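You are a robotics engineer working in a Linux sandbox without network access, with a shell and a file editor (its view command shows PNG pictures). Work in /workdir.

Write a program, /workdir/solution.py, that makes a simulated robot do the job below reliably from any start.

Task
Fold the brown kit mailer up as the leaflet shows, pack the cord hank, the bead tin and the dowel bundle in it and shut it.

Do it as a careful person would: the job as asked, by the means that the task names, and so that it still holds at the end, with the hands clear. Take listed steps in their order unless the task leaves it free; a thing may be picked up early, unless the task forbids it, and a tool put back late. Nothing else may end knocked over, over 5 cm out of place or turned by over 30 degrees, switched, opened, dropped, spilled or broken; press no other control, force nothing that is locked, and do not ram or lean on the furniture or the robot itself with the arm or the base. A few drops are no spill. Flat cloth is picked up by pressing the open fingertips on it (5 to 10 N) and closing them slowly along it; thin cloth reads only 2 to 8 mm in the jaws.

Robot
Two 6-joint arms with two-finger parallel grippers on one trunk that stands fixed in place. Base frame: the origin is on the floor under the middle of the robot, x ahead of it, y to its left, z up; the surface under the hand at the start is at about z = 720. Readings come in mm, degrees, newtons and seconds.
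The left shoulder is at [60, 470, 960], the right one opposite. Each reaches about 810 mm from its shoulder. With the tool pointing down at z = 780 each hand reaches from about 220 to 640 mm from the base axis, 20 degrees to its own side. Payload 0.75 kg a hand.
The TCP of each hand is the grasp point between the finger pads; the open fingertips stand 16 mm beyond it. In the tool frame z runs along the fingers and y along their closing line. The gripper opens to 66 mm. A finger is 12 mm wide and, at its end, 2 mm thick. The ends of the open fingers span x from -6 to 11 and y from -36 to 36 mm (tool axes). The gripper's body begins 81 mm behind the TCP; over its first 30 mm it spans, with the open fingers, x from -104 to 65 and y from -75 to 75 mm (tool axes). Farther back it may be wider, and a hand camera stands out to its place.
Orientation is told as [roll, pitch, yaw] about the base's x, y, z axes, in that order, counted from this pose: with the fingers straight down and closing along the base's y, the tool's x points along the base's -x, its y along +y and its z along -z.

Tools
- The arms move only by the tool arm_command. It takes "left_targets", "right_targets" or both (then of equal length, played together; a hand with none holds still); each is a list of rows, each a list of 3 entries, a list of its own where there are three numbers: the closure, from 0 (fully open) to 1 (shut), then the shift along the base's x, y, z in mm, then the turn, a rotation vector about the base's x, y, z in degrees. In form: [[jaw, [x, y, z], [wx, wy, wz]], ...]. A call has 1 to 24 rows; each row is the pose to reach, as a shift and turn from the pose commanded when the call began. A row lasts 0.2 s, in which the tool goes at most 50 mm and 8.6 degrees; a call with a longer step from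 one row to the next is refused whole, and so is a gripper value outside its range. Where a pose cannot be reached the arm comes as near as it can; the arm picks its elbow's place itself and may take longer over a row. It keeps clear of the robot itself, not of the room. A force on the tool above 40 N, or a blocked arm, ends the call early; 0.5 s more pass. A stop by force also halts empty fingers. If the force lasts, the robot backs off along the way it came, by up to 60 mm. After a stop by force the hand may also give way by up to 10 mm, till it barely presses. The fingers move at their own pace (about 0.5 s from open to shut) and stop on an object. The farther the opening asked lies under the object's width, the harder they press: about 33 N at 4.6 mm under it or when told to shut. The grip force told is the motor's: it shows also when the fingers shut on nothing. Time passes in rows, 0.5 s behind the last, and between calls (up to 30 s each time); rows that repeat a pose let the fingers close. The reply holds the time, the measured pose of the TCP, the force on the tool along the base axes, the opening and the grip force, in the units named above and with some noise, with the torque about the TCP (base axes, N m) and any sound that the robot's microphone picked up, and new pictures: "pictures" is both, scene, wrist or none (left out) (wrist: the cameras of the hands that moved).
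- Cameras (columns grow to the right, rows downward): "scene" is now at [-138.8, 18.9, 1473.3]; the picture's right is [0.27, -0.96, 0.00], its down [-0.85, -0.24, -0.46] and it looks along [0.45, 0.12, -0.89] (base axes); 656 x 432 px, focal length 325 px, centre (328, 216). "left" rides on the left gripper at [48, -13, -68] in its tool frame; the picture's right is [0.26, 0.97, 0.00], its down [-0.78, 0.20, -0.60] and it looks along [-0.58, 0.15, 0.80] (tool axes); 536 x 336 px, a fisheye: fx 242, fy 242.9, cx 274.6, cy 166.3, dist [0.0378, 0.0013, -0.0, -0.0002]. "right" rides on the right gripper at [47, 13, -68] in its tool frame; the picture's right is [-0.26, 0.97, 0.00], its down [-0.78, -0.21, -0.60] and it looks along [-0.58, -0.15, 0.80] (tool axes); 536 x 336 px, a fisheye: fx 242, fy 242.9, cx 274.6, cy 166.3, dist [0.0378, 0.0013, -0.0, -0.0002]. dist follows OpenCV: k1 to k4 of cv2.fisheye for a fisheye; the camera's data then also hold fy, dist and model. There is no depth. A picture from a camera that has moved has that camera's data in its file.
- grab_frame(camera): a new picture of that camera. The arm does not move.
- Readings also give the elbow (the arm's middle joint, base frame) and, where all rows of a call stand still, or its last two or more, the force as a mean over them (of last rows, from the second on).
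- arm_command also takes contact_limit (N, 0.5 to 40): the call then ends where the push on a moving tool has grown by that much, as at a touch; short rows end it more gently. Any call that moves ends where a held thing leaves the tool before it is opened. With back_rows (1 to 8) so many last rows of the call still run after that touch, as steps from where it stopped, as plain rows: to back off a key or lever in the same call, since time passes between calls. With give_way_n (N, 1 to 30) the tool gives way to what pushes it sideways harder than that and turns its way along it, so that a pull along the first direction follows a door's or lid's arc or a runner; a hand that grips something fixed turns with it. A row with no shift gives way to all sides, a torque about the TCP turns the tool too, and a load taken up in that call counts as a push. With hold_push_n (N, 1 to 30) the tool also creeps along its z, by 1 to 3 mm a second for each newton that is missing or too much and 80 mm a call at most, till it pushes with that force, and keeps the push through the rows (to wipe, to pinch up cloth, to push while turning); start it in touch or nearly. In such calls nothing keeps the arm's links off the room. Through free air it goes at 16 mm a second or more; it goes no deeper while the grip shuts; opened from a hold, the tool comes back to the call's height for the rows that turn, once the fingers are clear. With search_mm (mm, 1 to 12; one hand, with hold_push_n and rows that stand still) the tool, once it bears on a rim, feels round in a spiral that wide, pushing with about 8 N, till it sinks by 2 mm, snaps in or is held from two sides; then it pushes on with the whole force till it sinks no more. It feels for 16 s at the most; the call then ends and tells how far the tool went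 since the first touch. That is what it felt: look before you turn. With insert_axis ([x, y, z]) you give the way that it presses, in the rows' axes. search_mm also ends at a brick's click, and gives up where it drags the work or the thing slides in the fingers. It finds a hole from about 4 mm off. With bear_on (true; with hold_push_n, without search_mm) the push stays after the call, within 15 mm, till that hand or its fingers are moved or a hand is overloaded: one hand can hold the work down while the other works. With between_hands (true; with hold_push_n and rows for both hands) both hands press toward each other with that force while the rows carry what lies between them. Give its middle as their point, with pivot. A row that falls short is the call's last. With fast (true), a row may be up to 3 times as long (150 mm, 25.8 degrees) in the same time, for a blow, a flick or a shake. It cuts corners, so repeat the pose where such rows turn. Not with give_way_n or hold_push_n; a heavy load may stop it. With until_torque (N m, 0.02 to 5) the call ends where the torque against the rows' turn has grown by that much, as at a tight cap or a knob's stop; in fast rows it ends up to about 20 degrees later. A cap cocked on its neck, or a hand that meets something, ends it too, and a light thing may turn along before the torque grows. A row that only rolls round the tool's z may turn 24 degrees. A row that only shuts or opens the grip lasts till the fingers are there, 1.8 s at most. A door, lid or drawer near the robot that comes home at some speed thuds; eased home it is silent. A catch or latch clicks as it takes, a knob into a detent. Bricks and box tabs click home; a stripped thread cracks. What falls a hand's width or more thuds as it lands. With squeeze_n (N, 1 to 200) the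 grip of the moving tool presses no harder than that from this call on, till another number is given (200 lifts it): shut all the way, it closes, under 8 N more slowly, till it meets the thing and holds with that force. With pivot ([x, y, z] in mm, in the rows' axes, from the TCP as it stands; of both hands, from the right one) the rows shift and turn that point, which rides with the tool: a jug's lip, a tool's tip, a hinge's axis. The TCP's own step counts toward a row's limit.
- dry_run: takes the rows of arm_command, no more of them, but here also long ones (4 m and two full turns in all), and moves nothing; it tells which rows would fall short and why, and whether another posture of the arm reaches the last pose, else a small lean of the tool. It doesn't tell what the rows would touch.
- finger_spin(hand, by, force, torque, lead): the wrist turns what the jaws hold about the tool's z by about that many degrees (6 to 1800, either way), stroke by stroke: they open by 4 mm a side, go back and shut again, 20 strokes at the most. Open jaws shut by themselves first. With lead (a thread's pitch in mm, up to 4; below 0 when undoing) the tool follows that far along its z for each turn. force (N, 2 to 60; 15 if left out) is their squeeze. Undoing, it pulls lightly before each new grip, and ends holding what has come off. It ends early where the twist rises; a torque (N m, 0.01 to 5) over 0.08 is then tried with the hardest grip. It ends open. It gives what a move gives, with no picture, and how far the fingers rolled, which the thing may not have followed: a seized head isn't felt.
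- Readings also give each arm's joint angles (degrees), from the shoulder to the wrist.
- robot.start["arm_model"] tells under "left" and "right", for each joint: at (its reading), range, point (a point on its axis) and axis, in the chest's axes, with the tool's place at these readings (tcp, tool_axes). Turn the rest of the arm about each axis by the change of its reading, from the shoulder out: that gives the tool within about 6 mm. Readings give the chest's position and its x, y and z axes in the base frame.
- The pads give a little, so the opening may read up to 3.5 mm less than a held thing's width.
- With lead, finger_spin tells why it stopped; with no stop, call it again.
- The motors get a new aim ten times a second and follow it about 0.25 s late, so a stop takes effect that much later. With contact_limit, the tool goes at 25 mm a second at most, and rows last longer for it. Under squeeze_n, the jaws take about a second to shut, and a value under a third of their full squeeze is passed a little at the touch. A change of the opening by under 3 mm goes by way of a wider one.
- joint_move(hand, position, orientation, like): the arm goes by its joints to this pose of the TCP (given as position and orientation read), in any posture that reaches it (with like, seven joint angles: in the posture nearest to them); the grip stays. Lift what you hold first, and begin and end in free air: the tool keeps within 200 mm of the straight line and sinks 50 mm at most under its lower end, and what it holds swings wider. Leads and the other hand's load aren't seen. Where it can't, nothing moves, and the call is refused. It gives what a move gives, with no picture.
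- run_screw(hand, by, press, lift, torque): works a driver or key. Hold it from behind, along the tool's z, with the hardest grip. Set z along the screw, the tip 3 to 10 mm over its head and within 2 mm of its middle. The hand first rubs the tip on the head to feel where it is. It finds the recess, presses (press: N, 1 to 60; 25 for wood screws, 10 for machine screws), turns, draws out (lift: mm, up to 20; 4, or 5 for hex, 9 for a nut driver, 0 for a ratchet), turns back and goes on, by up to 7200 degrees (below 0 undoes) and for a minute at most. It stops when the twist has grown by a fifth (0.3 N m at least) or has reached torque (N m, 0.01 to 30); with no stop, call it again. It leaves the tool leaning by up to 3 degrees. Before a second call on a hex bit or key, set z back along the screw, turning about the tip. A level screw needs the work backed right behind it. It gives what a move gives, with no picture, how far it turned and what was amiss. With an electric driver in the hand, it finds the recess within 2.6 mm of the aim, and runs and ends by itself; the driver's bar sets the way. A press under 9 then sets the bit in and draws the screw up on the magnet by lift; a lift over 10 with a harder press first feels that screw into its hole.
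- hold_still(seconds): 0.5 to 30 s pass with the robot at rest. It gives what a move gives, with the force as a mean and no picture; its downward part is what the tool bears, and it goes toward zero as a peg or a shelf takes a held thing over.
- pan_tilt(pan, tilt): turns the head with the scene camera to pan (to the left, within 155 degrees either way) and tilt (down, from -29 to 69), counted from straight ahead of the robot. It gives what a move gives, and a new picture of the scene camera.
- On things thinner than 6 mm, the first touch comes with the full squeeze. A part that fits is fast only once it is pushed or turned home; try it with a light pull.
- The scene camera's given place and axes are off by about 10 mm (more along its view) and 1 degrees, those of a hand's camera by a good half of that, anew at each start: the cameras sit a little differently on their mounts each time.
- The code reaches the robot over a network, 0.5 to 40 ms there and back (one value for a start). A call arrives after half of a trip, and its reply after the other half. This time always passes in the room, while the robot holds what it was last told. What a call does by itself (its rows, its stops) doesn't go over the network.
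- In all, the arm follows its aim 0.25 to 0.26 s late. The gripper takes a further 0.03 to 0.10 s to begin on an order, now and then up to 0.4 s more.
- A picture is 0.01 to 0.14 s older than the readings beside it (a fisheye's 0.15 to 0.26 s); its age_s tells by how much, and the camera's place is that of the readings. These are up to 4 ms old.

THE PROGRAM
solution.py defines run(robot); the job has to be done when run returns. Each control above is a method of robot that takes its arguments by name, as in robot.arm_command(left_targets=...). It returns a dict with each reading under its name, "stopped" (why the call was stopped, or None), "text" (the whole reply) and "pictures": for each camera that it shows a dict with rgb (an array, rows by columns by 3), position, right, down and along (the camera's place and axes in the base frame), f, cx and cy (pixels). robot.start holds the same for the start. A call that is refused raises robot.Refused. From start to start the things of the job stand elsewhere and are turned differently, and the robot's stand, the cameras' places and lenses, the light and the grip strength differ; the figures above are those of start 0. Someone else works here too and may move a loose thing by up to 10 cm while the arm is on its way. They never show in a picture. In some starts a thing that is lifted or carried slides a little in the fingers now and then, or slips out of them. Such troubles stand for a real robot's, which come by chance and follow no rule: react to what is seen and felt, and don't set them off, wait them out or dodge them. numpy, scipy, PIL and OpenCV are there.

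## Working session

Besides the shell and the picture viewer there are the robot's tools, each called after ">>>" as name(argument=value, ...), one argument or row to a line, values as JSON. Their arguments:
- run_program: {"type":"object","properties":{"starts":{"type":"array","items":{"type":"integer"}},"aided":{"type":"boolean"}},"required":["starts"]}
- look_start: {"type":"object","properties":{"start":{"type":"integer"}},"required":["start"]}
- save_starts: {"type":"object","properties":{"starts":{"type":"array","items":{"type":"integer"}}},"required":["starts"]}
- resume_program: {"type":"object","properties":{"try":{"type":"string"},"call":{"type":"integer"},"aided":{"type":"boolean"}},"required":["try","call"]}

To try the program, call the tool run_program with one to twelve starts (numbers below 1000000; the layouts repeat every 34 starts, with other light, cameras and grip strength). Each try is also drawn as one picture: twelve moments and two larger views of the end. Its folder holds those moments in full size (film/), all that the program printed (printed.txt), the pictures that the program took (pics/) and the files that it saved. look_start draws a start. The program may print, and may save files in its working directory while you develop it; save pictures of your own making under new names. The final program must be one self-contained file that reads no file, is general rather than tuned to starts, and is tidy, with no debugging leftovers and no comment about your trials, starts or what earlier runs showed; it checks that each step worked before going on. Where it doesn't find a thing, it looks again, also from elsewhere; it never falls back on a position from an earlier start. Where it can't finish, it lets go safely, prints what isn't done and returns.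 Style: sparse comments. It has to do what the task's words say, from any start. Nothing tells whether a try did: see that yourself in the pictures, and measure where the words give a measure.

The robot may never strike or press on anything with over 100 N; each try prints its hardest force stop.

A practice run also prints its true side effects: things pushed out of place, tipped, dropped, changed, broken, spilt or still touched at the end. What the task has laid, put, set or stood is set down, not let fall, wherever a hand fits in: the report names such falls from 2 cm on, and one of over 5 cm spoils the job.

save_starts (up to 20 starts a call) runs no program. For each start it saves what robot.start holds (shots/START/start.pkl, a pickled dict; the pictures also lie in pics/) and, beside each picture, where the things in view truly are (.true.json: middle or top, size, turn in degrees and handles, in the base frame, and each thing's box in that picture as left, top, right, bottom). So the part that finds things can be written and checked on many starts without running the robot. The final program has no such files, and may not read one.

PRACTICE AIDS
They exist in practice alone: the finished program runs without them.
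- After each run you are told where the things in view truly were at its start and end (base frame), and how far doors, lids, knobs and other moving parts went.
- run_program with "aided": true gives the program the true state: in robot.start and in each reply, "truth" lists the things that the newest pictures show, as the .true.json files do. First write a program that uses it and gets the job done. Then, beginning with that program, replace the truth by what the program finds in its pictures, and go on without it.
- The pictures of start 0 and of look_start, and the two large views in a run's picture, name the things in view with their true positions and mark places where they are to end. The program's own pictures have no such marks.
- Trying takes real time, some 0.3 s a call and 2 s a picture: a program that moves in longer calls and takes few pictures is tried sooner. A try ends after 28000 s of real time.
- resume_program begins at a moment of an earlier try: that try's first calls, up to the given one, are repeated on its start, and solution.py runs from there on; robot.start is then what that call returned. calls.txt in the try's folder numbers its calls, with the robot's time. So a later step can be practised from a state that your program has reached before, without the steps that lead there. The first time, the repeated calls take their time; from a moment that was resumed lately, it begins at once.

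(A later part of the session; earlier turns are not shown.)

```bash
cd /workdir; cat src/e_fold.py
```

```text
# ---------------------------------------------------------------- folding
# A crease keeps a little over half of the angle that it was bent to, so flaps are bent well past square.

class Folder(Bench):
    def drag(self, goal):
        """Slides the mailer over the table with both hands pressed on it. Leaning fingers would jam."""
        hands, start = self.hands, self.box
        self.press_card(goal)
        at, aim = {h: self.tip(h) for h in SIDE}, goal.values()
        marks = np.array([start.local(hands[h].pose()[0]) for h in SIDE])
        for _ in range(3):
            self.box = Frame(*aim)
            try:
                hands.move({h: [self.pose(h, at[h], push=-7 * UP)] for h in SIDE}, step=8, swing=3)
            finally:
                now = np.array([hands[h].pose()[0] for h in SIDE])
                yaw = atan2(*(now[0] - now[1])[1::-1]) - atan2(*(marks[0] - marks[1])[1::-1])
                self.box = Frame(*(now.mean(0) - rz(yaw) @ marks.mean(0))[:2], yaw)
            miss = goal.values() - self.box.values()
            if np.abs(miss * (1, 1, 2)).max() < 5:
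                break
            aim = aim + .8 * miss
        self.leave_card()

    def carry(self, goal):
        """Slides the box by its front wall."""
        hand, go = 'left' if self.box.y > 0 else 'right', self.hands.go

        def astride(y, z, jaw, pitch=4.):
            return self.pose(hand, (-54 - z * cos(self.angles['front']) - (pitch - 4) / 2, y, z), 28, pitch, -90, jaw)

        self.travel({hand: astride(10, 100, 30, 16)})
        self.hands.reach(hand, astride(-10, 72, 30, 16))
        self.hands.reach(hand, astride(-20, 48, 30, 14), astride(-25, 39, 30))
        go(hand, astride(-25, 39, 0), rest=3, squeeze_n=33)
        if not 1 < self.hands[hand].gap < 7:
            raise Trouble('the fingers missed the front wall')
        self.box = goal
        go(hand, astride(-25, 39, 0), step=12, swing=3)
        go(hand, astride(-25, 39, 30), rest=2)
        go(hand, astride(-20, 48, 30, 14), astride(10, 100, 30, 16))

    def pry_start(self, hand, x, rim):
        return self.pose(hand, (x, rim + 10, 42), 6, jaw=56, finger=OUT)

    def pry(self, hand, x, crease, length, top, force):
        """Catches the rim of a flap that lies flat and lifts it, pressing toward its crease."""
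        def finger(r, z, push=(0, 0, 0)):
            return self.pose(hand, (x, crease + r, z), 6, jaw=56, push=push, finger=OUT)

        def where():
            return self.tip(hand, OUT) - (0, crease, 0)

        def arc(a, lift, down=0.):
            # The arm is stiffest along itself, so the push leans that way.
            out, up = OUT * cos(a) + UP * sin(a), UP * cos(a) - OUT * sin(a)
            return finger(radius * cos(a), ground + radius * sin(a), lift * up - force * (1 - a / 170) * (out - (.3, 0, 0)) - down * UP)

        self.hands.reach(hand, self.pry_start(hand, x, crease + length), finger(length + 10, 9))
        self.hands.go(hand, finger(length + 10, 0), finger(length + 10, 0, -5 * UP), step=4)
        radius, ground = length - 1, where()[2]
        if ground > 5:
            raise Trouble('the %s fingertip did not get down to the table' % hand)
        for _ in range(2):
            self.hands.go(hand, arc(0, 0, 3.5), step=3)
            x, radius, ground = where()
        if abs(radius - length) > 7:
            raise Trouble("the %s hand missed a flap's rim" % hand)
        angle, lift, first = 0., 2., [arc(0, 0)]
        for _ in range(12):
            by = min(18, top + 3 - angle)
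            self.hands.go(hand, *first, *[arc(angle + by * f / 3, lift) for f in (1, 2, 3)], step=30)
            _, r, z = where() - ground * UP
            if np.hypot(r, z) < radius - 5 - angle / 4:
                raise Trouble('a flap slid off the %s fingertip' % hand)
            angle, lift, first = atan2(z, r), np.clip(lift + .08 * (angle + by - atan2(z, r)) - .4, 0, 5), []
            if angle > top - 4:
                break
        self.lift(hand, (0, 14, 8))

    def pinch(self, hand, panel, at, angles, toward, jaw=0., push=(0, 0, 0), back=0., way_up=-1):
        """The fingertips on either face of a panel, at a point of the flat blank, pointing nearest to toward."""
        flip = vec(1, SIDE[hand], 1)
        p, R = folded(angles)[panel]
        y, z = R[:, 2] * SIDE[hand] * way_up, flip * toward
        z = unit(z - (z @ y) * y)
        return Way(self.box(p + R @ (flip * (*at, CARD / 2)) - back * z), self.box.R @ np.c_[np.cross(y, z), y, z],
                   jaw, self.box.R @ (flip * push))

    def behind_lid(self, hand, b, y=75., gap=3., radius=102., force=0.):
        """One finger behind the lid; the other, in front of it, ends in the notch between wing and ear."""
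        lean, roll = (np.interp(b, (0, 30, 60, 90, 110, 130, 145, 157), values) for values in
                      ((57, 57, 51, 45, 45, 35, 23, 15), (-180, -145, -114, -90, -50, -20, -5, -5)))
        normal = vec(sin(b), 0, -cos(b))
        return self.pose(hand, vec(54 + radius * cos(b), y, radius * sin(b)) + gap * normal, lean, 0, roll, 60,
                         -force * normal, normal + 1e-3 * OUT)

    def lift_lid(self):
        """Gets a finger under a wing and brings lid and back wall half up."""
        hand, other, go = 'right', 'left', self.hands.go

        def beside(y, z):
            return self.pose(hand, (174, y, z), 57, 0, -180, 60, finger=OUT)

        if self.angles['right wing'] < 10 and self.angles['back'] < 8:
            self.hold(other, (165, 40), 35, force=16, also=self.pry_start(hand, 174, 132))
            for top in (22, 32):
                self.pry(hand, 174, 82, 50, top, 9.5)
            self.angles['right wing'] = 14
            self.unpin((0, 10, 30))
        depth = np.interp(self.angles['right wing'], (14, 28), (106, 92))
        self.hold(other, (-5, 20), 25, 5, -90, 17, also=beside(152, 45))
        self.hands.reach(hand, beside(148, 16), beside(143, 6))
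        go(hand, beside(128, 3), beside(114, 3), beside(depth, 3), step=5)
        if self.tip(hand, OUT)[1] > 121:
            raise Trouble('the finger did not get under the wing')
        go(hand, *[self.behind_lid(hand, b, np.interp(b, (2, 16), (depth - 4, 75)), 0, np.interp(b, (10, 45), (120, 105)))
                   for b in (5, 10, 18, 30, 45, 60, 70, 80)], step=12)
        self.hands.wait(2)
        go(hand, *[self.behind_lid(hand, b) for b in (60, 45, 35)], self.behind_lid(hand, 35, 165, 10), step=20)
        self.angles.update(back=34, lid=8)
        self.unpin((0, 15, 28))

    def raise_back(self):
        hand, other, start, go = 'right', 'left', self.angles['back'], self.hands.go
        wing = self.angles['right wing']

        def pinched(bend, jaw=0., back=0.):
            return self.pinch(hand, 'right wing', (168, 104), dict(self.angles, **{'right wing': bend}), (0, -.85, -.5), jaw, back=back, way_up=1)

        def pushed(b, force=0., gap=2.):
            return self.behind_lid(hand, b, 73, gap, np.interp(b, (45, 85), (102, 82)), force * b / 150)

        self.hold(other, (-5, 155), 35, 0, -180, 20, also=self.behind_lid(hand, start, 175, 20))
        go(hand, pushed(start, gap=20), free=.4)
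        go(hand, *[pushed(b, 3) for b in (*np.arange(start, 110, 15), 110, 120, 130, 140, 147)], step=15)
        self.hands.wait(30)
        go(hand, *map(pushed, (140, 130, 120, 110, 100, 90, 82)), pushed(82, gap=10), step=25)
        self.angles['back'] = 84
        self.follow()
        if wing > 5:
            # Left bent, the wing would stand in the side wall's way.
            go(hand, pinched(wing, 50), free=.4)
            go(hand, pinched(wing), pinched(wing), pinched(-wing), rest=5, squeeze_n=33)
            go(hand, pinched(0), pinched(0, 40), pinched(0, 40), pinched(0, 40, 70))
            self.angles['right wing'] = 3
        else:
            go(hand, self.behind_lid(hand, 82, 170, 10))
        self.unpin()

    def lift_front(self):
        """Gets a finger under a front ear and brings the front wall half up by it."""
        hand, other, go = 'right', 'left', self.hands.go
        ear = hand + ' front ear'

        def pinched(b, jaw=0., back=0., force=0., bend=None):
            angles = {'front': b, ear: np.interp(b, (10, 80), (42, 30)) if bend is None else bend}
            return self.pinch(hand, ear, (-88, 112), angles, (0, -.65, -.75), jaw, force * vec(sin(b), 0, cos(b)), back)

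        def beside(y, z, lean=56., jaw=56.):
            return self.pose(hand, (-88, y, z), lean, 0, 0, jaw, finger=OUT)

        flat = self.angles[ear] < 10 and self.angles['front'] < 8
        self.hold(other, (-22, 20), 40, 5, -180, 17, also=self.pry_start(hand, -77, 139) if flat else beside(160, 45))
        if flat:
            self.pry(hand, -77, 90, 49, 45, 7)
            self.follow()
        self.hands.reach(hand, beside(155, 35), beside(152, 10), beside(146, 4))
        go(hand, beside(120, 4), beside(118, 5, 48, 30), pinched(0, 30), pinched(0), step=8, rest=3, squeeze_n=25)
        if self.hands[hand].gap < 1:
            raise Trouble('the fingers missed the front ear')
        go(hand, *[pinched(b, force=4 * min(1, b / 15)) for b in (8, 15, 22, 35, 50, 65, 80, 95)], step=10)
        self.hands.wait(3)
        go(hand, pinched(70), pinched(45, bend=20), pinched(45, 30, bend=20), pinched(45, 30, 45, bend=20), step=20)
        self.angles.update({'front': 38, ear: 20})
        self.unpin((0, 15, 28))

    def before_front(self, hand, b, y, force=0., gap=3.):
        at = vec(-54 - 46 * cos(b) - gap * sin(b), y, CARD / 2 + 46 * sin(b) - gap * cos(b))
        return self.pose(hand, at, 22, np.interp(b, (70, 130), (4, 14)), -90, push=force * b / 150 * vec(sin(b), 0, cos(b)))

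    def raise_front(self):
        hand, other, start = 'right', 'left', self.angles['front']
        entry = self.pose(hand, (-54 - 57 * cos(start) - 16, -40, max(10, 38 * sin(start) - 8)), 22, 4, -90)
        self.hold(other, (16, 120), 40, 5, -180, 20, also=shifted(entry, 50 * UP))
        self.hands.reach(hand, entry)
        self.hands.go(hand, *[self.before_front(hand, b, -40, 4) for b in (*np.arange(start + 12, 136, 15), 145)], step=12)
        self.hands.wait(30)
        self.hands.go(hand, *[self.before_front(hand, b, -40) for b in (135, 120, 105, 90, 75)], step=25)
        self.angles['front'] = 86
        self.lift(hand, (-5, 0, 45))
        self.unpin()

    def square_walls(self, hand):
        """A wall stays a few degrees toward where it was last pushed. Leaning out, its ears would stop the side walls."""
        go = self.hands.go
        self.pin_base(OTHER[hand], self.behind_lid(hand, 76, 175, 18))
        go(hand, self.behind_lid(hand, 76, 73, 18, 82), free=.4)
        go(hand, *[self.behind_lid(hand, b, 73, 2, 82, force) for b, force in ((80, 0), (93, 1))], step=8, rest=4)
        go(hand, self.behind_lid(hand, 78, 73, 14, 82), self.behind_lid(hand, 78, 175, 14), step=25)
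        self.travel({hand: shifted(self.before_front(hand, 78, 55, 0, 14), 45 * UP)})
        self.hands.reach(hand, self.before_front(hand, 78, 55, 0, 14))
        go(hand, self.before_front(hand, 92, 55, 2), step=6, rest=4)
        go(hand, self.before_front(hand, 78, 55, 0, 10), shifted(self.before_front(hand, 78, 55, 0, 14), 45 * UP), step=20)
        self.angles.update(front=87, back=85)
        self.unpin((0, 10, 85))

    def pin_base(self, hand, also):
        self.hold(hand, (0, 38), 15, 10, 180, 18, 90, also)

    def turn_ears(self, hand, walls):
        """The finger pushes low and far out; higher up it would bend the wall and jam the ear on the table."""
        for wall in walls:
            (s, pitch), name = (1, 12) if wall == 'back' else (-1, 0), '%s %s ear' % (hand, wall)

            def pushed(e, force=1.5):
                r, z = np.interp(e, (30, 110), (41, 38)), np.interp(e, (0, 72, 135), (15, 22, 13)) if force else 15
                at = s * (54 - r * sin(e) + 3 * cos(e)), 90 + r * cos(e) + 3 * sin(e), z
                return self.pose(hand, at, 50, pitch, -180, push=force * vec(-s * cos(e), -sin(e), min(0, 2 * cos(e))))

            def beside(x, y, z):
                return self.pose(hand, (s * x, y, z), 50, pitch, -180)

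            if wall == walls[0]:
                self.pin_base(OTHER[hand], beside(82, 175, 40))
            start = min(self.angles[name], 0)
            self.hands.reach(hand, beside(82, 175, 40), pushed(start - 30, 0))
            self.hands.go(hand, *map(pushed, (start, 18, 36, 54, 72)), step=12)
            if np.linalg.norm(self.hands[hand].miss()) > 16:
                raise Trouble('the %s is stuck' % name)
            self.hands.go(hand, *map(pushed, (90, 108, 122, 140 + 2 * s)), step=15)
            self.hands.wait(15)
            self.hands.go(hand, *[pushed(e, 0) for e in (115, 90, 65)], beside(15, 170, 45), step=25)
            self.angles[name] = 84
            self.follow()
        self.unpin((0, 10, 85))

    def pry_side(self, hand):
        self.pin_base(OTHER[hand], self.pry_start(hand, 0, 213))
        self.pry(hand, 0, 155, 58, 46, 9.5)
        self.angles[hand + ' inner'] = 14
        self.unpin((0, 10, 85))

    def crease_side(self, hand):
        """Gets a finger under the side wall's rim, stands the wall up and bends it over.
        The finger bears close to the two creases at the top, or only the farther one would give."""
        go = self.hands.go

        def beside(y, z):
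            return self.pose(hand, (0, y, z), 48, jaw=60, finger=OUT)

        def under(outer, bend, r, force=2.):
            a = outer + bend
            at = 93.2 + 58 * cos(outer) + r * cos(a) + 2 * sin(a), CARD / 2 + 58 * sin(outer) + r * sin(a) - 2 * cos(a)
            return self.pose(hand, (0, *at), min(57, 48 + outer / 3), jaw=60, push=force * vec(0, -sin(a), cos(a)), finger=OUT)

        self.pin_base(OTHER[hand], beside(228, 45))
        self.hands.reach(hand, beside(227, 14), beside(223, 4))
        go(hand, beside(209, 3), beside(200, 6), step=8, squeeze_n=35)
        go(hand, *[under(*a) for a in ((3, 20, 45), (15, 20, 38), (30, 19, 32), (45, 18, 26), (60, 17, 23))], step=10)
        self.follow()
        go(hand, under(75, 17, 22), under(87, 20, 22, 3), under(89, 45, 22, 5), under(89, 70, 23, 6), under(89, 97, 25, 6), step=6)
        self.hands.wait(2)
        go(hand, under(86, 75, 27, 0), under(70, 55, 32, 0), under(48, 42, 38, 0), under(30, 35, 46, 0), step=15)
        self.angles.update({hand + ' outer': 48, hand + ' top': 50, hand + ' inner': 20})
        self.unpin((0, 10, 85))

    def astride(self, hand, y, z, jaw, lean, pitch, inward=0., down=0.):
        return self.pose(hand, (-4, y, z), lean, pitch, 0, jaw, (0, -inward, -down), OUT)

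    def roll_over(self, hand):
        """Rolls the inner wall over the ears. The inner finger bears far from the creases, which are stiff."""
        go = self.hands.go

        def upright(b):
            return self.astride(hand, 93.2 + 46 * cos(b) + 1.4 * sin(b), 1.4 + 46 * sin(b), 60, 58, 0, 2.5 * sin(b), -2.5 * cos(b))

        def rolled(a, lean, pitch=22., radius=41.):
            y, z = 86.3 - radius * cos(a) - 1.4 * sin(a), 59.4 - radius * sin(a) + 1.4 * cos(a)
            jaw = (96 - y) / cos(lean)
            return self.astride(hand, 96, z - jaw * sin(lean), jaw, lean, pitch, 2)

        self.pin_base(OTHER[hand], self.astride(hand, 180, 50, 60, 58, 0))
        self.hands.reach(hand, self.astride(hand, 165, 34, 60, 58, 0), self.astride(hand, 140, 26, 60, 58, 0))
        go(hand, *map(upright, (50, 65, 80, 89)), step=10, squeeze_n=35)
        self.follow()
        go(hand, rolled(-12, 36, 0), rolled(0, 22, 6), rolled(20, 17, 16), rolled(40, 13), step=8, swing=5)
        self.follow()
        self.unpin((0, 22, 85))
        go(hand, rolled(55, 4), rolled(68, -3), step=5, swing=4)
        self.angles.update({hand + ' outer': 90, hand + ' top': 75, hand + ' inner': 100})
        self.latch(hand)

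    def latch(self, hand):
        """Shuts the fingers on the doubled wall and draws the tabs down into their slots."""
        go, arm = self.hands.go, self.hands[hand]

        def gripped(z, jaw=0., down=0., lean=2.):
            return self.pose(hand, (-4, 90.3, z), lean, 22, 0, jaw, (0, 0, -down))

        self.hands.heard = ''
        if self.tip(hand)[2] > 60:
            self.travel({hand: gripped(95, 40)})
            self.hands.reach(hand, gripped(72, 40))
            go(hand, gripped(42, 40), step=12)
        else:
            go(hand, self.astride(hand, 96, 27, 20, 0, 22, 1), self.astride(hand, 95, 40, 13, 4, 22, 1), step=4)
        for _ in range(2):
            go(hand, gripped(43, 10), gripped(43), rest=5, squeeze_n=20)
            for force in (12, 18, 22, 24, 26, 26, 26):
                z = self.tip(hand)[2]
                if self.hands.heard.count('click') > 1 or z < 22:
                    break
                go(hand, gripped(z - 1, 0, force), step=3, rest=2)
            way = Way(*arm.pose(), 0)
            go(hand, way, way._replace(jaw=18), rest=1)
            if 'click' in self.hands.heard:
                self.latched.add(hand)
                break
        go(hand, gripped(self.tip(hand)[2], 30), gripped(85, 34))

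    def roll_side(self, hand):
        outer, bend = self.angles[hand + ' outer'], self.angles[hand + ' top'] + self.angles[hand + ' inner']
        (self.latch if outer > 78 and bend > 160 else self.roll_over if outer > 25 and bend > 42 else
         self.crease_side if outer + bend > 8 else self.pry_side)(hand)

    def press_ridge(self, hand, at, lean, pitch, force, also=None):
        """Sets the breadth of the shut fingertips across a side wall's ridge."""
        def above(z, down=0.):
            return self.pose(hand, (*at, z), lean, pitch, -90, push=(0, -down * lean / 150, -down))

        self.travel({hand: above(95), **({OTHER[hand]: also} if also else {})})
        self.hands.reach(hand, above(72))
        self.hands.go(hand, above(63), above(63, 7), step=3, rest=1)
        self.pin = hand, self.hands[hand].pose()[0]
        if not 56 < self.tip(hand)[2] < 72:
            raise Trouble("the %s hand missed the side wall's ridge" % hand)
        self.hands.go(hand, above(63, force), rest=3)

    def seat_side(self, hand):
        self.press_ridge(hand, (0, 87), 3, 16, 20)
        self.unpin((0, 0, 30))

    def steady(self, hand, also, force=21.):
        self.press_ridge(hand, (-13, 90.5), 23, 11, force, also)

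    def fold_tuck(self, hand):
        def pinched(t, jaw=0., back=0.):
            angles = dict(self.angles, tuck=t)
            toward = -cos(21) * OUT - sin(21) * folded(angles)['tuck'][1][:, 0]
            return self.pinch(hand, 'tuck', (247, 62), angles, toward, jaw, back=back, way_up=1)

        start = self.angles['tuck']
        self.steady(OTHER[hand], pinched(start, 44, 90))
        self.hands.reach(hand, pinched(start, 44, 30))
        self.hands.reach(hand, pinched(start, 44))
        self.hands.go(hand, pinched(start), rest=3, squeeze_n=33)
        if not 1 < self.hands[hand].gap < 7:
            raise Trouble('the fingers missed the tuck flap')
        self.hands.go(hand, *map(pinched, (*np.arange(start + 15, 130, 15), 138)))
        self.hands.wait(2)
        self.hands.go(hand, *map(pinched, (120, 105, 90, 78)), pinched(78, 30), rest=2)
        self.hands.go(hand, pinched(78, 30, 70))
        self.angles['tuck'] = 74
        self.unpin()

    def fold_wing(self, hand, top):
        name, flip = hand + ' wing', vec(1, SIDE[hand], 1)

        def pushed(e, force=2., reach=35., gap=2.):
            p, R = folded(dict(self.angles, **{name: e}))[name]
            at = flip * (p + R @ (flip * (166, 82 + reach, -gap)))
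            at[0] -= force * cos(e) * (11 if e < 90 else 3)
            return self.pose(hand, at, 65, 0, 180, push=force * (R[:, 2] * flip - max(0, cos(e)) * UP))

        start = self.angles[name] * (self.angles[name] > 45)
        self.steady(OTHER[hand], pushed(0, 0, 120, 25) if not start else pushed(start, 0, 35, 70))
        self.hands.reach(hand, pushed(start, 0, 35, 24))
        self.hands.go(hand, *[pushed(e) for e in (0, 20, 45, 65, 90, 110, 125, 138, top) if e >= start], step=15)
        self.hands.wait(8)
        self.hands.go(hand, *[pushed(e, 0) for e in (125, 100, 75)], pushed(75, 0, 38, 60), step=25)
        self.angles.update({name: 93, 'back': 90})
        self.unpin()

    def shut(self, hand):
        """Takes lid and tuck flap between the fingers like a roof, steers the flap behind the front wall, presses."""
        flip, go = vec(1, SIDE[hand], 1), self.hands.go

        def roof(slope, tuck, back=90., wider=0.):
            half = (180 - tuck) / 2
            ridge = vec(54 + 58 * cos(back) - 104.7 * cos(slope), 55, CARD / 2 + 58 * sin(back) + 104.7 * sin(slope))
            middle = vec(cos(slope + half), 0, -sin(slope + half))
            y, z = -SIDE[hand] * vec(sin(slope + half), 0, cos(slope + half)), flip * (cos(60) * middle - sin(60) * OUT)
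            return Way(self.box(flip * (ridge + 30 * cos(half) * middle)), self.box.R @ np.c_[np.cross(y, z), y, z],
                       60 * sin(half) + 3.5 + wider)

        def pressed(slope, roll, jaw, force=0.):
            R = roof(55 - roll, 110).R
            p = self.box(flip * (54 - 74 * cos(slope) + 1.4 * sin(slope), 55, 60 + 74 * sin(slope) + 1.4 * cos(slope)))
            return Way(p - R[:, 1] * np.sign(R[:, 1] @ self.box.R[:, 0]) * jaw / 2, R, jaw, -force * UP)

        slope = 180 - self.angles['back'] - self.angles['lid']
        way = roof(slope, min(75, self.angles['tuck']), self.angles['back'], 14)
        self.steady(OTHER[hand], shifted(way, -90 * way.R[:, 2]), 16)
        self.hands.reach(hand, shifted(way, -35 * way.R[:, 2]))
        go(hand, way)
        for to, tuck in ((slope - 7, 105), (70, 108), (55, 108), (42, 110), (32, 110), (20, 110)):
            if to < slope:
                go(hand, roof(to, tuck), step=10)
        go(hand, pressed(19, 25, 50, 1), pressed(16, 10, 64, 2), step=8)
        go(hand, pressed(8, 0, 64, 3), pressed(0, 0, 64, 5), step=8)
        go(hand, pressed(0, 0, 64, 12))
        self.hands.wait(20)
        self.angles.update(lid=90, tuck=89, back=90)
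        go(hand, pressed(0, 0, 64), pressed(25, 0, 64), step=10)
        self.unpin()

    def press_lid(self, hand):
        def above(z, down=0.):
            return self.pose(hand, (-30, 10, z), 20, 10, push=(0, 0, -down))
        self.travel({hand: above(125)})
        self.hands.go(hand, above(105), free=.6)
        self.hands.go(hand, above(61, 2), above(61, 12), step=6)
        self.hands.wait(20)
        self.angles.update(lid=90, tuck=89, back=90)
        self.hands.go(hand, above(61), above(100), step=10)
```

```bash
cd /workdir; cat src/g_job.py; cat src/d_bench.py
```

```text
# ---------------------------------------------------------------- the job

class Job(Packer):
    def try_once(self, what, act, panels=()):
        """Does a step as far as it goes, then looks at what has come of it."""
        try:
            act()
        except (Trouble, self.robot.Refused) as trouble:
            print('%s: %s' % (what, trouble))
            self.withdraw()
        self.observe(*panels)

    def attempt(self, what, done, act, panels, tries):
        for _ in range(tries):
            if not done():
                self.try_once(what, act, panels)
        return done()

    def ensure(self, what, done, act, *panels, tries=4):
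        if not self.attempt(what, done, act, panels, tries):
            raise Trouble('could not ' + what)

    def within(self, low, high, *panels):
        return lambda: all(low <= self.angles[name] <= high for name in panels)

    def improve(self, what, panel, least, act, *others):
        """least: the angle that will do, and the one that is worth a second try."""
        self.attempt(what, self.within(least[1], 115, panel), act, (panel, *others), 2)
        self.ensure(what, self.within(least[0], 115, panel), act, panel, *others, tries=2)

    def slide_to(self, goal):
        slide, near = (self.carry, vec(16, 28, 6)) if self.angles['front'] > 70 else (self.drag, vec(12, 20, 4))
        what, off = 'slide the mailer into place', lambda: (np.abs(self.box.values() - goal.values()) / near).max()
        self.attempt(what, lambda: off() < 1, lambda: slide(goal), (), 2)
        self.ensure(what, lambda: off() < 1.6, lambda: slide(goal))

    def set_up(self):
        for last in (False, False, True):
            try:
                self.calibrate()
                break
            except Trouble:
                if last:
                    raise
        self.survey()
        y = np.clip(self.box.y, -30, 20)
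        self.stands = Frame(np.clip(self.box.x, 305, 345), y, 0), Frame(402, y, 0)

    def clear_table(self):
        first, second = self.stands
        blank = (card_points(Frame(0, 0, 0), {}) * (1, 1, 0))[::3]
        busy = np.vstack([Frame(*(self.box.values() * (1 - f) + first.values() * f))(blank) for f in np.linspace(0, 1, 6)] +
                         [second(block((0, -130, 85, -265, 265), (0, -130, 85, -265, 265))),
                          first(block((0, 140, 205, -250, 0), (0, 140, 205, -250, 0)))])
        tree = cKDTree(busy)
        for name in sorted(SIZES, key=lambda name: -SIZES[name][0]):
            def clear():
                place = self.places[name]
                stretch = np.linalg.norm((place.origin - shoulder(self.hand_for(name)))[:2])
                return tree.query(footprint(name, place))[0].min() > 7 and stretch < 575
            self.handle(name, 'move the %s out of the way' % name, clear, lambda: self.park(name, busy))

    def handle(self, name, what, done, act):
        for _ in range(6):
            if done():
                return
            try:
                act()
            except (Trouble, self.robot.Refused) as trouble:
                print('%s: %s' % (what, trouble))
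                self.put_back()
                self.withdraw()
                self.locate(name, self.observe())
        if not done():
            raise Trouble('could not ' + what)

    def raise_walls(self):
        if self.angles['back'] < 25:
            self.slide_to(self.stands[0])
        self.ensure('lift the lid', self.within(25, 100, 'back'), self.lift_lid, 'back', 'lid', 'right wing', tries=7)
        self.slide_to(self.stands[1])
        self.ensure('raise the back wall', self.within(75, 100, 'back'), self.raise_back, 'back', 'lid', 'right wing')
        self.slide_to(self.stands[1])
        self.ensure('lift the front wall', self.within(24, 100, 'front'), self.lift_front, 'front', 'right front ear', tries=7)
        self.improve('raise the front wall', 'front', (76, 82), self.raise_front, 'right front ear', 'left front ear')

    def turn_in_ears(self):
        for hand in ('right', 'left'):
            ears = {wall: '%s %s ear' % (hand, wall) for wall in ('back', 'front')}

            def turn_in():
                self.slide_to(self.stands[1])
                self.turn_ears(hand, [wall for wall, ear in ears.items() if self.angles[ear] < 74])

            self.ensure('turn in the %s ears' % hand, self.within(74, 100, *ears.values()), turn_in, *ears, *ears.values())
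        self.square_walls('left')
        self.observe('front', 'back')

    def roll_sides(self):
        for hand in ('right', 'left'):
            parts = [hand + ' ' + part for part in ('outer', 'top', 'inner')]

            def roll():
                self.slide_to(self.stands[1])
                self.roll_side(hand)

            def rolled():
                return hand in self.latched and self.angles[parts[0]] > 78 and sum(map(self.angles.get, parts[1:])) > 150

            self.ensure('roll the %s wall' % hand, rolled, roll, *parts, tries=10)
            self.try_once('seat the %s wall' % hand, lambda: self.seat_side(hand), parts)

    def packed(self, name):
        return (np.abs(self.box.local(self.places[name].origin)[:2]) < (48, 78)).all()

    def pack_things(self):
        for name in SLOTS_IN_BOX:
            self.handle(name, 'pack the ' + name, lambda: self.packed(name), lambda: self.pack(name))

    def fold_flaps(self):
        self.slide_to(self.stands[1])
        self.ensure('fold the tuck flap', self.within(55, 100, 'tuck'), lambda: self.fold_tuck('left'), 'tuck', 'back', 'lid')
        for hand in SIDE:
            wing, tops = hand + ' wing', [160, 159, 158, 156]
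            self.improve('fold the ' + wing, wing, (83, 86), lambda: self.fold_wing(hand, tops.pop()), 'back', 'lid')

    def shut_lid(self):
        def close():
            (self.press_lid if self.angles['lid'] > 62 else self.shut)('left' if self.box.yaw < 6 else 'right')
        self.ensure('shut the lid', self.within(85, 105, 'lid'), close, 'lid', 'tuck')

    STEPS = [('find the mailer and the things', set_up), ('clear the table', clear_table),
             ('raise the front and back walls', raise_walls), ('turn in the ears', turn_in_ears),
             ('roll the side walls', roll_sides), ('pack the things', pack_things),
             ('fold the wings and the tuck flap', fold_flaps), ('shut the lid', shut_lid)]


def run(robot):
    job = Job(robot)
    for i, (_, step) in enumerate(Job.STEPS):
        try:
            step(job)
        except (Trouble, robot.Refused) as trouble:
            job.withdraw()
            print('Stopped: %s. Not done: %s.' % (trouble, '; '.join(what for what, _ in Job.STEPS[i:])))
            return
    print('The mailer is folded, packed and shut.')


# ---------------------------------------------------------------- getting about

OUT = vec(0, 1, 0)
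DECK, TRUNK = (168., 880.), 132.  # the robot itself: front edge and top of its deck, front of its trunk


def attitude(side, lean=0., pitch=0., roll=0.):
    """Tool axes in the box frame. lean: fingers toward the box's middle; pitch: fingers toward the lid."""
    return rx(-side * lean) @ ry(-pitch) @ rz(-side * roll) @ DOWN


def shifted(way, by, jaw=None):
    return Way(way.p + by, way.R, way.jaw if jaw is None else jaw)


class Bench:
    """The two hands, what is known of the mailer and the things, and ways to move among them."""

    def __init__(self, robot):
        self.robot, self.hands = robot, Hands(robot)
        self.box, self.angles, self.places = None, dict.fromkeys(PANELS, 0.), {}
        self.seen = dict(self.angles)
        self.far, self.scene_pose, self.pin, self.latched = 600., None, None, set()

    def pose(self, hand, at, lean=0., pitch=0., roll=0., jaw=0., push=(0, 0, 0), finger=None):
        """A waypoint from box coordinates whose y counts toward that hand's side.
        finger: a direction; the fingertip that lies that way goes to the place, not the point between them."""
        flip = vec(1, SIDE[hand], 1)
        at, R = flip * at, attitude(SIDE[hand], lean, pitch, roll)
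        if finger is not None:
            at = at - R[:, 1] * np.sign(R[:, 1] @ (flip * finger)) * jaw / 2
        return Way(self.box(at), self.box.R @ R, jaw, self.box.R @ (flip * push))

    def tip(self, hand, finger=None):
        """Where the hand is, in the terms of pose."""
        arm, flip = self.hands[hand], vec(1, SIDE[hand], 1)
        p, R = arm.pose()
        if finger is not None:
            p = p + R[:, 1] * np.sign(R[:, 1] @ self.box.R @ (flip * finger)) * arm.jaw / 2
        return self.box.local(p) * flip

    def station(self, hand):
        return self.pose(hand, (-75, 143, 177), 35, 0, 30, 66)

    def obstacles(self, hand, *others):
        ways = [self.hands[OTHER[hand]].here(), *others]
        return cKDTree(np.vstack([card_points(self.box, self.angles)] + [hand_points(w) for w in ways]))

    def room(self, ways, obstacles, floor=0., load=None):
        """How near the hand comes to the obstacles, the robot, the floor and what stands behind the work."""
        points = np.vstack([hand_points(w, load) for w in ways])
        x, z = points[:, 0], points[:, 2]
        robot = np.minimum(np.hypot(np.maximum(x - DECK[0], 0), np.maximum(z - DECK[1], 0)), x - TRUNK) - 8
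        return min(obstacles.query(points, distance_upper_bound=30)[0].min(), robot.min(), 30,
                   z.min() - TABLE - floor, (self.far + 15 + .7 * (z - TABLE) - x).min())

    def route(self, hand, goal, others):
        arm = self.hands[hand]
        if arm.margin(goal.p, goal.R) < 0:
            raise Trouble("a place is out of the %s hand's reach" % hand)
        here, obstacles = arm.here(), self.obstacles(hand, *others)
        load = SIZES.get(self.hands.carrying) if arm.jaw < 1 else None

        def room(ways):
            return self.room(ways, obstacles, 15, load)

        def raised(way, by):
            return shifted(way, by * unit(UP - way.R[:, 2]), way.jaw)

        aside = Way(*self.pose(hand, (-30, 250, 170), 15)[:2], goal.jaw)
        wanted, best = min(16, room([here]) - 1, room([goal]) - 1), (-np.inf, None)
        for vias in ([], [raised(here, 50)], [raised(goal, 50)], [raised(here, 70), raised(goal, 70)],
                     [raised(here, 50), aside._replace(R=here.R), aside._replace(R=goal.R), raised(goal, 50)],
                     [raised(here, 70), aside, raised(goal, 70)]):
            if all(arm.margin(w.p, w.R) > 1 for w in vias):
                path = arm.sweep(vias + [goal])
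                best = max(best, (room(path), path), key=lambda option: option[0])
                if best[0] >= wanted:
                    break
        return best[1]

    def travel(self, goals, **options):
        paths = {h: self.route(h, w, [v for k, v in goals.items() if k != h]) for h, w in goals.items()}
        n = max(map(len, paths.values()))
        self.hands.move({h: p + p[-1:] * (n - len(p)) for h, p in paths.items()}, step=48, swing=8.4, free=.3, **options)

    def hold(self, hand, at, lean, pitch=0., roll=0., force=15., high=32., also=None):
        """Pins the card to the table with the shut fingertips. also: where the other hand goes meanwhile."""
        def over(z, push=0.):
            return self.pose(hand, (*at, z), lean, pitch, roll, push=(0, 0, -push))
        self.travel({hand: over(high), **({OTHER[hand]: also} if also else {})})
        self.hands.go(hand, over(10), free=.6)
        self.hands.go(hand, over(3), over(3, force), step=4)
        self.pin = hand, self.hands[hand].pose()[0]

    def press_card(self, goal):
        """Sets both hands on the card, at spots that they can still reach with the mailer at the goal."""
        hands, spots = self.hands, {}
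        choices = [(0, 165), (30, 135)] + ([(85, 112), (170, 105)] if self.angles['back'] < 10 else [])
        for h in SIDE:
            def ease(spot):
                ways = [Way(box(spot[0], spot[1] * SIDE[h], 3), box.R @ DOWN, 0) for box in (self.box, goal)]
                return min(min(hands[h].margin(w.p, w.R), (w.p[0] - 255) / 2, 8) for w in ways) + spot[1] / 100
            spots[h] = max(choices, key=ease)

        def over(h, z, force=0.):
            return self.pose(h, (*spots[h], z), push=-force * UP)

        self.travel({h: over(h, 45) for h in SIDE})
        hands.move({h: [over(h, 14)] for h in SIDE}, free=.6)
        hands.move({h: [over(h, 4), over(h, 4, 4)] for h in SIDE}, step=4)
        for _ in range(2):
            hands.move({h: [over(h, self.tip(h)[2], 7)] for h in SIDE})

    def leave_card(self):
        ends = {h: Way(*self.hands[h].pose(), 0) for h in SIDE}
        self.hands.move({h: [w._replace(push=-7 * UP), w, shifted(w, 30 * UP)] for h, w in ends.items()}, step=12)

    def follow(self):
        """The pinning fingertips stick to the card, so they tell how far it has slid."""
        hand, was = self.pin
        self.pin = hand, self.hands[hand].pose()[0]
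        self.box = Frame(*(self.box.origin + self.pin[1] - was)[:2], self.box.yaw)

    def unpin(self, by=(0, 20, 30)):
        (hand, _), self.pin = self.pin, None
        self.lift(hand, by)

    def lift(self, hand, by, jaw=None):
        way = shifted(self.hands[hand].here(), 0)
        self.hands.go(hand, way, shifted(way, self.box.R @ (vec(1, SIDE[hand], 1) * by), jaw), step=20)

    def withdraw(self):
        """Lets go of everything and draws the hands back along their fingers, the pinning hand last."""
        order = sorted(SIDE, key=lambda hand: bool(self.pin) and self.pin[0] == hand)
        self.hands.carrying = self.pin = None
        for hand in order:
            arm = self.hands[hand]
            way = Way(*arm.pose(), min(66, arm.gap + 22) if arm.gap > 1.5 else 0)
            for back in (70 * unit(.4 * UP - way.R[:, 2]), 50 * UP + 20 * self.box.R[:, 0], 20 * UP):
                try:
                    self.hands.go(hand, way, way, shifted(way, back), step=20, squeeze_n=33)
                    break
                except Trouble:
                    way = Way(*arm.pose(), way.jaw)

    # ------------------------------------------------------------ looking

    def look_down(self):
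        view = self.hands.look('scene')
        view.p, view.R = self.scene_pose
        return view.prepare(self.hands)

    def views(self, goals):
        self.travel(goals, rest=1, pictures='wrist')
        return [View(self.hands.reply['pictures'][h], self.hands[h]).prepare(self.hands) for h in goals]

    def observe(self, *changed):
        """Finds the mailer anew, and the angles of the panels that may have changed."""
        for higher, needed in ((0, .62), (45, .58), (0, .5)):
            views = self.views({h: shifted(self.station(h), higher * UP) for h in SIDE}) + [self.look_down()]
            self.box, self.angles = self.fit(views, changed)
            if self.share > needed:
                return views
        raise Trouble('the mailer is not to be made out')

    def fit(self, views, changed):
        guesses = [self.angles, self.seen] if surprise(self.seen, self.angles) > .6 else [self.angles]
        if self.angles['lid'] > 80:
            guesses += [dict(self.angles, lid=lid, tuck=177 - lid) for lid in (78, 66)]
        shape = find_shape(views, self.box, guesses, changed)
        self.share, self.seen = shape.share, dict(shape.angles)
        return shape.box, shape.angles

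    def find_blank(self):
        self.hands.move({h: [Way(vec(330, 330 * SIDE[h], 950), DOWN, 66)] for h in SIDE}, free=.6)
        for pan, tilt in ((0, 58), (15, 64), (-15, 52), (0, 68)):
            view = View(self.hands.take(self.robot.pan_tilt(pan=pan, tilt=tilt))['pictures']['scene'])
            score, self.box, _ = search_blank(view, (330, 0), 280, np.arange(-60, 61, 3))
            if score > .4:
                return view
        raise Trouble('the flat mailer is not to be seen')

    def calibrate(self):
        """The blank serves as the pattern for setting both arms and all cameras in one frame."""
        scene, views, matches = self.find_blank(), {h: [] for h in SIDE}, []
        for at, *angles in (((0, 130, 150), 30, -10, 0), ((-10, 125, 90), 50, 0, 0), ((40, 130, 120), 15, 0, 90),
                            ((100, 120, 130), 20, 10, 120), ((10, 170, 70), 25, 20, 70), ((-20, 110, 110), 10, -15, 30),
                            ((-30, 143, 177), 35, 0, 30)):
            goals = {}
            for h in SIDE:
                for out in range(0, 200, 15):
                    tip, R = self.pose(h, at, *angles)[:2]
                    way = Way(tip + out * unit(vec(-.3, SIDE[h], 0)), R, 66)
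                    way.p[0] += max(0, DECK[0] + 15 - hand_points(way)[:, 0].min())
                    if self.hands[h].margin(way.p, R) > 6:
                        goals[h] = way
                        break
            try:
                seen = self.views(goals) if goals else ()
            except Trouble:
                continue
            for view in seen:
                views[view.arm.name].append(view)
                matches.append((view, match_blank(view, self.box)))
        matches = [m for m in matches if m[1]]
        if min(sum(view.arm.name == h for view, _ in matches) for h in SIDE) < 3:
            raise Trouble("the hands' cameras do not make out the blank")
        seen, fingers = self.box, [match_fingers(views[h]) for h in SIDE]
        self.box, misses = solve_calibration(self.hands, seen, matches, fingers)
        if np.sort(misses)[-2] > 4:
            raise Trouble('the pictures of the blank do not agree')
        self.press_card(self.box)
        touches = [(h, self.hands[h].q) for h in SIDE]
        self.leave_card()
        self.box = solve_calibration(self.hands, seen, matches, fingers, touches)[0]
        back = self.box.R @ seen.R.T
        self.scene_pose = fit_camera(scene, self.box, (self.box.origin + back @ (scene.p - seen.origin), back @ scene.R), (5, 3, 3))[0]
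        self.far = max(580, self.box(np.c_[OUTLINE, OUTLINE[:, 0] * 0])[:, 0].max())
```

```bash
cd /workdir; cat src/a_geom.py; cat dev/c.sh; cat dev/lg.py
```

```text
"""Folds a roll-end mailer, packs three things in it and shuts it. Lengths in mm, angles in degrees."""
import re
from collections import namedtuple
from contextlib import suppress

import cv2
import numpy as np
from scipy.optimize import least_squares
from scipy.spatial import cKDTree
from scipy.spatial.transform import Rotation

SIDE = {'left': 1, 'right': -1}
OTHER = {'left': 'right', 'right': 'left'}
DOWN = np.diag([-1., 1., -1.])
UP = np.array([0., 0., 1.])
TABLE = 720.
CARD = 2.8


class Trouble(Exception):
    pass


# ---------------------------------------------------------------- geometry

def vec(*a):
    return np.array(a, float)


def unit(v):
    v = np.asarray(v, float)
    return v / np.linalg.norm(v, axis=-1, keepdims=True)


def turn(w):
    return cv2.Rodrigues(np.radians(np.asarray(w, float)))[0]


def turn_of(R):
    return Rotation.from_matrix(R).as_rotvec(degrees=True)


def rx(a):
    return turn([a, 0, 0])


def ry(a):
    return turn([0, a, 0])


def rz(a):
    return turn([0, 0, a])


def sin(a):
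    return np.sin(np.radians(a))


def cos(a):
    return np.cos(np.radians(a))


def atan2(y, x):
    return np.degrees(np.arctan2(y, x))


def wrap(a, period=360):
    return (a + period / 2) % period - period / 2


# ---------------------------------------------------------------- arms

JOINT_LOW = vec(-175, -104, 2, -175, 8, -175)
JOINT_HIGH = vec(175, 70, 178, 175, 126, 175)
STIFFNESS = vec(1., 4.6, 4., .9, 3., .2)  # N m per degree
TIP = vec(3.5, 0, 15.6)

# A waypoint: the point between the fingertips, the tool's axes, the opening and a force to exert there.
Way = namedtuple('Way', 'p R jaw push', defaults=(None, np.zeros(3)))


def shoulder(hand):
    return vec(60, 470 * SIDE[hand], 960)


def forward(hand, q):
    s = SIDE[hand]
    R = rz(-s * q[0]) @ ry(q[1])
    p = shoulder(hand) + R @ vec(60, 0, 300)
    R = R @ ry(q[2])
    p = p + 300 * R[:, 2]
    R = R @ rz(-s * q[3]) @ ry(q[4]) @ rz(-s * q[5])
    return p + 200 * R[:, 2], R


def inverse(hand, p, R):
    s = SIDE[hand]
    w = p - 200 * R[:, 2] - shoulder(hand)
    upper, flat, d = np.hypot(60, 300), np.hypot(w[0], w[1]), np.linalg.norm(w)
    heading, rise = atan2(w[1], w[0]), atan2(flat, w[2])
    q1 = rise - np.degrees(np.arccos(min(1, (upper ** 2 + d * d - 9e4) / (2 * upper * d)))) - 11.31
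    fore = rise + np.degrees(np.arccos(min(1, (9e4 + d * d - upper ** 2) / (600 * d))))
    M = (rz(heading) @ ry(fore)).T @ R
    return vec(-s * heading, q1, fore - q1, -s * atan2(M[1, 2], M[0, 2]),
               np.degrees(np.arccos(np.clip(M[2, 2], -1, 1))), -s * atan2(M[2, 1], -M[2, 0]))


def slack(q):
    """How far the joints sag under the arm's weight, and how far friction holds them back."""
    elbow = sin(q[1] + q[2])
    load = .6 * sin(q[1] + 11) + .4 * elbow
    return vec(0, 1.55 * load, .15 + .23 * elbow, 0, 0, 0), vec(.12, .24 + .78 * load, .28 + .13 * elbow, .17, .16, .2)


def read_pose(reply, hand):
    R = Rotation.from_euler('xyz', reply[hand + '_orientation'], degrees=True).as_matrix() @ DOWN
    return np.array(reply[hand + '_position'], float), R


def camera_pose(picture):
    axes = np.array([picture['right'], picture['down'], picture['along']], float).T
    return np.array(picture['position'], float), Rotation.from_matrix(axes).as_matrix()


def subdivide(last, waypoints, step, swing):
    """Rows of waypoints, one for each hand, no longer than step and swing."""
    rows = []
    for points in waypoints:
        points = [b._replace(jaw=a.jaw) if b.jaw is None else b for a, b in zip(last, points)]
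        legs = [(a, b, turn_of(b.R @ a.R.T)) for a, b in zip(last, points)]
        n = int(np.ceil(max(max(np.linalg.norm(b.p - a.p) / step, np.linalg.norm(w) / swing, 1) for a, b, w in legs) - 1e-3))
        rows += [[Way(a.p + (b.p - a.p) * f, turn(w * f) @ a.R, a.jaw + (b.jaw - a.jaw) * f, a.push + (b.push - a.push) * f)
                  for a, b, w in legs] for f in np.arange(1, n + 1) / n]
        last = points
    return rows


class Arm:
    """One arm in true coordinates: undoes the joints' offsets, sag and friction."""

    def __init__(self, name, reply):
        self.name, self.side = name, SIDE[name]
        self.offset, self.mount = np.zeros(6), np.zeros(6)
        self.take(reply)
        self.start_afresh()
        self.jaw = self.gap
        (p, R), (camera_p, camera_R) = read_pose(reply, name), camera_pose(reply['pictures'][name])
        self.seat = R.T @ (camera_p - p), R.T @ camera_R

    def take(self, reply):
        self.q = inverse(self.name, *read_pose(reply, self.name))
        self.gap = float(reply[self.name + '_finger_gap'])
        self.force = np.array(reply.get(self.name + '_mean force', reply[self.name + '_contact_force']), float)

    def at_ease(self):
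        """The command that holds the arm where it is."""
        return forward(self.name, self.q - slack(self.q)[0])

    def start_afresh(self):
        self.sent, self.aim, self.strained = self.at_ease(), self.q.copy(), self.q.copy()
        self.lead, self.drift, self.push = np.zeros(6), np.zeros(3), np.zeros(3)

    def pose(self, q=None):
        """The point between the fingertips and the tool's axes."""
        p, R = forward(self.name, (self.q if q is None else q) + self.offset)
        return p + R @ TIP, R

    def joints(self, tip, R):
        return inverse(self.name, tip - R @ TIP, R) - self.offset

    def margin(self, tip, R):
        q = self.joints(tip, R)
        return min((q - JOINT_LOW).min(), (JOINT_HIGH - q).min())

    def jacobian(self, q):
        tip = self.pose(q)[0]
        return np.array([self.pose(q + step)[0] - tip for step in np.eye(6) * .01]) * 100

    def command(self, q, push):
        strained = q + (np.degrees(self.jacobian(q) @ push / 1000) / STIFFNESS if push.any() else 0)
        self.lead = np.clip(self.lead + (strained - self.strained) / .12, -1, 1)
        self.aim, self.strained, self.push = q, strained, push
        sag, friction = slack(q)
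        p, R = forward(self.name, strained - sag + friction * self.lead)
        return p + self.drift, R

    def miss(self):
        return self.pose(self.aim)[0] - self.pose()[0]

    def here(self):
        return Way(*self.pose(self.aim), self.jaw, self.push)

    def sweep(self, ways):
        """Joint by joint from pose to pose, so that the wrist unwinds the way that its range allows."""
        stops, path = [self.aim] + [self.joints(w.p, w.R) for w in ways], []
        for a, b, way in zip(stops, stops[1:], ways):
            n = int((np.abs(b - a) / (5, 5, 5, 7.5, 7.5, 7.5)).max()) + 1
            path += [Way(*self.pose(a + (b - a) * f), way.jaw) for f in np.arange(1, n + 1) / n]
        return path


class Hands:
    def __init__(self, robot):
        self.robot, self.reply, self.heard, self.carrying = robot, robot.start, '', None
        self.arms = {h: Arm(h, robot.start) for h in SIDE}

    def __getitem__(self, hand):
        return self.arms[hand]

    def take(self, reply):
        self.reply = reply
        self.heard += ' '.join(line for line in reply['text'].split('\n') if line.startswith('heard'))
        for arm in self.arms.values():
            arm.take(reply)
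        return reply

    def move(self, paths, step=38., swing=7., rest=0, free=0., pictures='none', **options):
        """paths: hand -> waypoints, as many for each hand. free: nothing is touched; this share of the miss is learnt."""
        arms = [self[h] for h in paths]
        dense = subdivide([a.here() for a in arms], zip(*paths.values()), step, swing)
        dense += [dense[-1]] * rest
        for i, arm in enumerate(arms):
            if min(arm.margin(*points[i][:2]) for points in dense) < min(0, arm.margin(*arm.here()[:2]) - 1):
                raise Trouble("a place is out of the %s hand's reach" % arm.name)
        rows = [[Way(*a.command(a.joints(w.p, w.R), w.push), w.jaw) for a, w in zip(arms, points)] for points in dense]
        self.send(arms, subdivide([Way(*a.sent, a.jaw) for a in arms], rows, 49.5, 8.5), pictures, options)
        for arm in arms if free else ():
            arm.drift = arm.drift + free * np.clip(arm.miss(), -5, 5)

    def send(self, arms, rows, pictures, options):
        while rows:
            size = int(np.ceil(len(rows) / np.ceil(len(rows) / 24)))
            part = list(zip(*rows[:size]))
            targets = {a.name + '_targets': [[float(np.clip(1 - jaw / 66, 0, 1)), (p - a.sent[0]).tolist(),
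                                              turn_of(R @ a.sent[1].T).tolist()] for p, R, jaw, _ in mine]
                       for a, mine in zip(arms, part)}
            reply = self.take(self.robot.arm_command(**targets, pictures='none' if rows[size:] else pictures, **options))
            for arm, mine in zip(arms, part):
                arm.sent, arm.jaw = mine[-1][:2], mine[-1][2]
            stop = reply['stopped'] or ''
            if 'left the tool' in stop and not self.carrying:
                # A flap slid off the fingers. The stop has eased both hands, so both take up their aims again.
                idle = [a for a in self.arms.values() if a not in arms]
                rows = rows[int(re.search(r'row (\d+)', stop)[1]):] or rows[-1:]
                rows, arms = [row + [Way(*a.sent, a.jaw) for a in idle] for row in rows], arms + idle
                for arm in arms:
                    arm.sent = arm.at_ease()
                rows = subdivide([Way(*a.sent, w.jaw) for a, w in zip(arms, rows[0])], rows, 49.5, 8.5)
            elif stop or 'out of reach' in reply['text']:
                for arm in self.arms.values() if stop else arms:
                    arm.start_afresh()
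                raise Trouble(stop or 'an arm fell short')
            else:
                rows = rows[size:]

    def go(self, hand, *waypoints, **options):
        self.move({hand: waypoints}, **options)

    def reach(self, hand, *waypoints):
        """Through free air, and on till the hand has come to rest on its aim."""
        self.go(hand, *waypoints, step=25, free=.7)
        arm = self[hand]
        for _ in range(2):
            if np.linalg.norm(arm.miss()) > 2.5:
                arm.strained = arm.joints(arm.pose()[0], arm.here().R)
                self.go(hand, arm.here(), free=.4)

    def wait(self, seconds):
        self.take(self.robot.hold_still(seconds=seconds))

    def look(self, camera):
        return View(self.robot.grab_frame(camera=camera)['pictures'][camera], self.arms.get(camera))
#!/bin/bash
/workdir/dev/o.sh $1 ${2:-150} | grep -v -E 'held thing left|click|[0-9] place |calibrated|pegs' | sed -E 's/ true \[[^]]*\]//' | tr '\n' ';' | sed 's/####/\n##/g'; echo
#!/usr/bin/env python3
"lg.py run from to [angles regex]: call by call"
import sys,glob,pickle,re,numpy as np
np.set_printoptions(precision=1,suppress=True,linewidth=200)
src=open('/workdir/dev/harness.py').read(); exec(src[src.index('def panel_name'):src.index('def print')])
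d=sorted(glob.glob('/workdir/runs/%s*'%sys.argv[1]))[-1]; a,b=int(sys.argv[2]),int(sys.argv[3]); pat=sys.argv[4] if len(sys.argv)>4 else '.'
for e in pickle.load(open(d+'/log.pkl','rb')):
    if not a<=e['n']<=b: continue
    s='%d %s'%(e['n'],'<'.join(w if i==0 or 1 else w for i,w in enumerate([w for w in e['where'] if not w.startswith(('reach','views','lift'))][:1])))
    for h,(p,aim,f,gap,moved) in e['tips'].items():
        if moved or e['k']=='hold_still': s+=' %s(%.0f %.0f %.1f)e(%.0f %.0f %.0f)f(%.0f %.0f %.0f)g%.0f'%(h[0].upper(),*p,*(p-aim),*f,gap)
    t=e['truth'].get('brown kit mailer')
    if t: s+=' box %d %d %d %d/%d'%(*t['centre'],t['yaw']+90,t['tilt'])
    for n,t in sorted(e['truth'].items()):
        k=short(panel_name(n)) if 'now' in t else ''.join(w[0] for w in n.split())
        if 'now' in t and re.fullmatch(pat,k) and abs(t['now'])>.6: s+=' %s=%.0f'%(k,t['now'])
        elif 'now' not in t and pat!='.' and re.fullmatch(pat,k): s+=' %s=%s'%(k,(*map(int,t['centre']),int(t['yaw']),int(t['tilt'])))
    print(s,*[x for x in e['ex'] if x])
```

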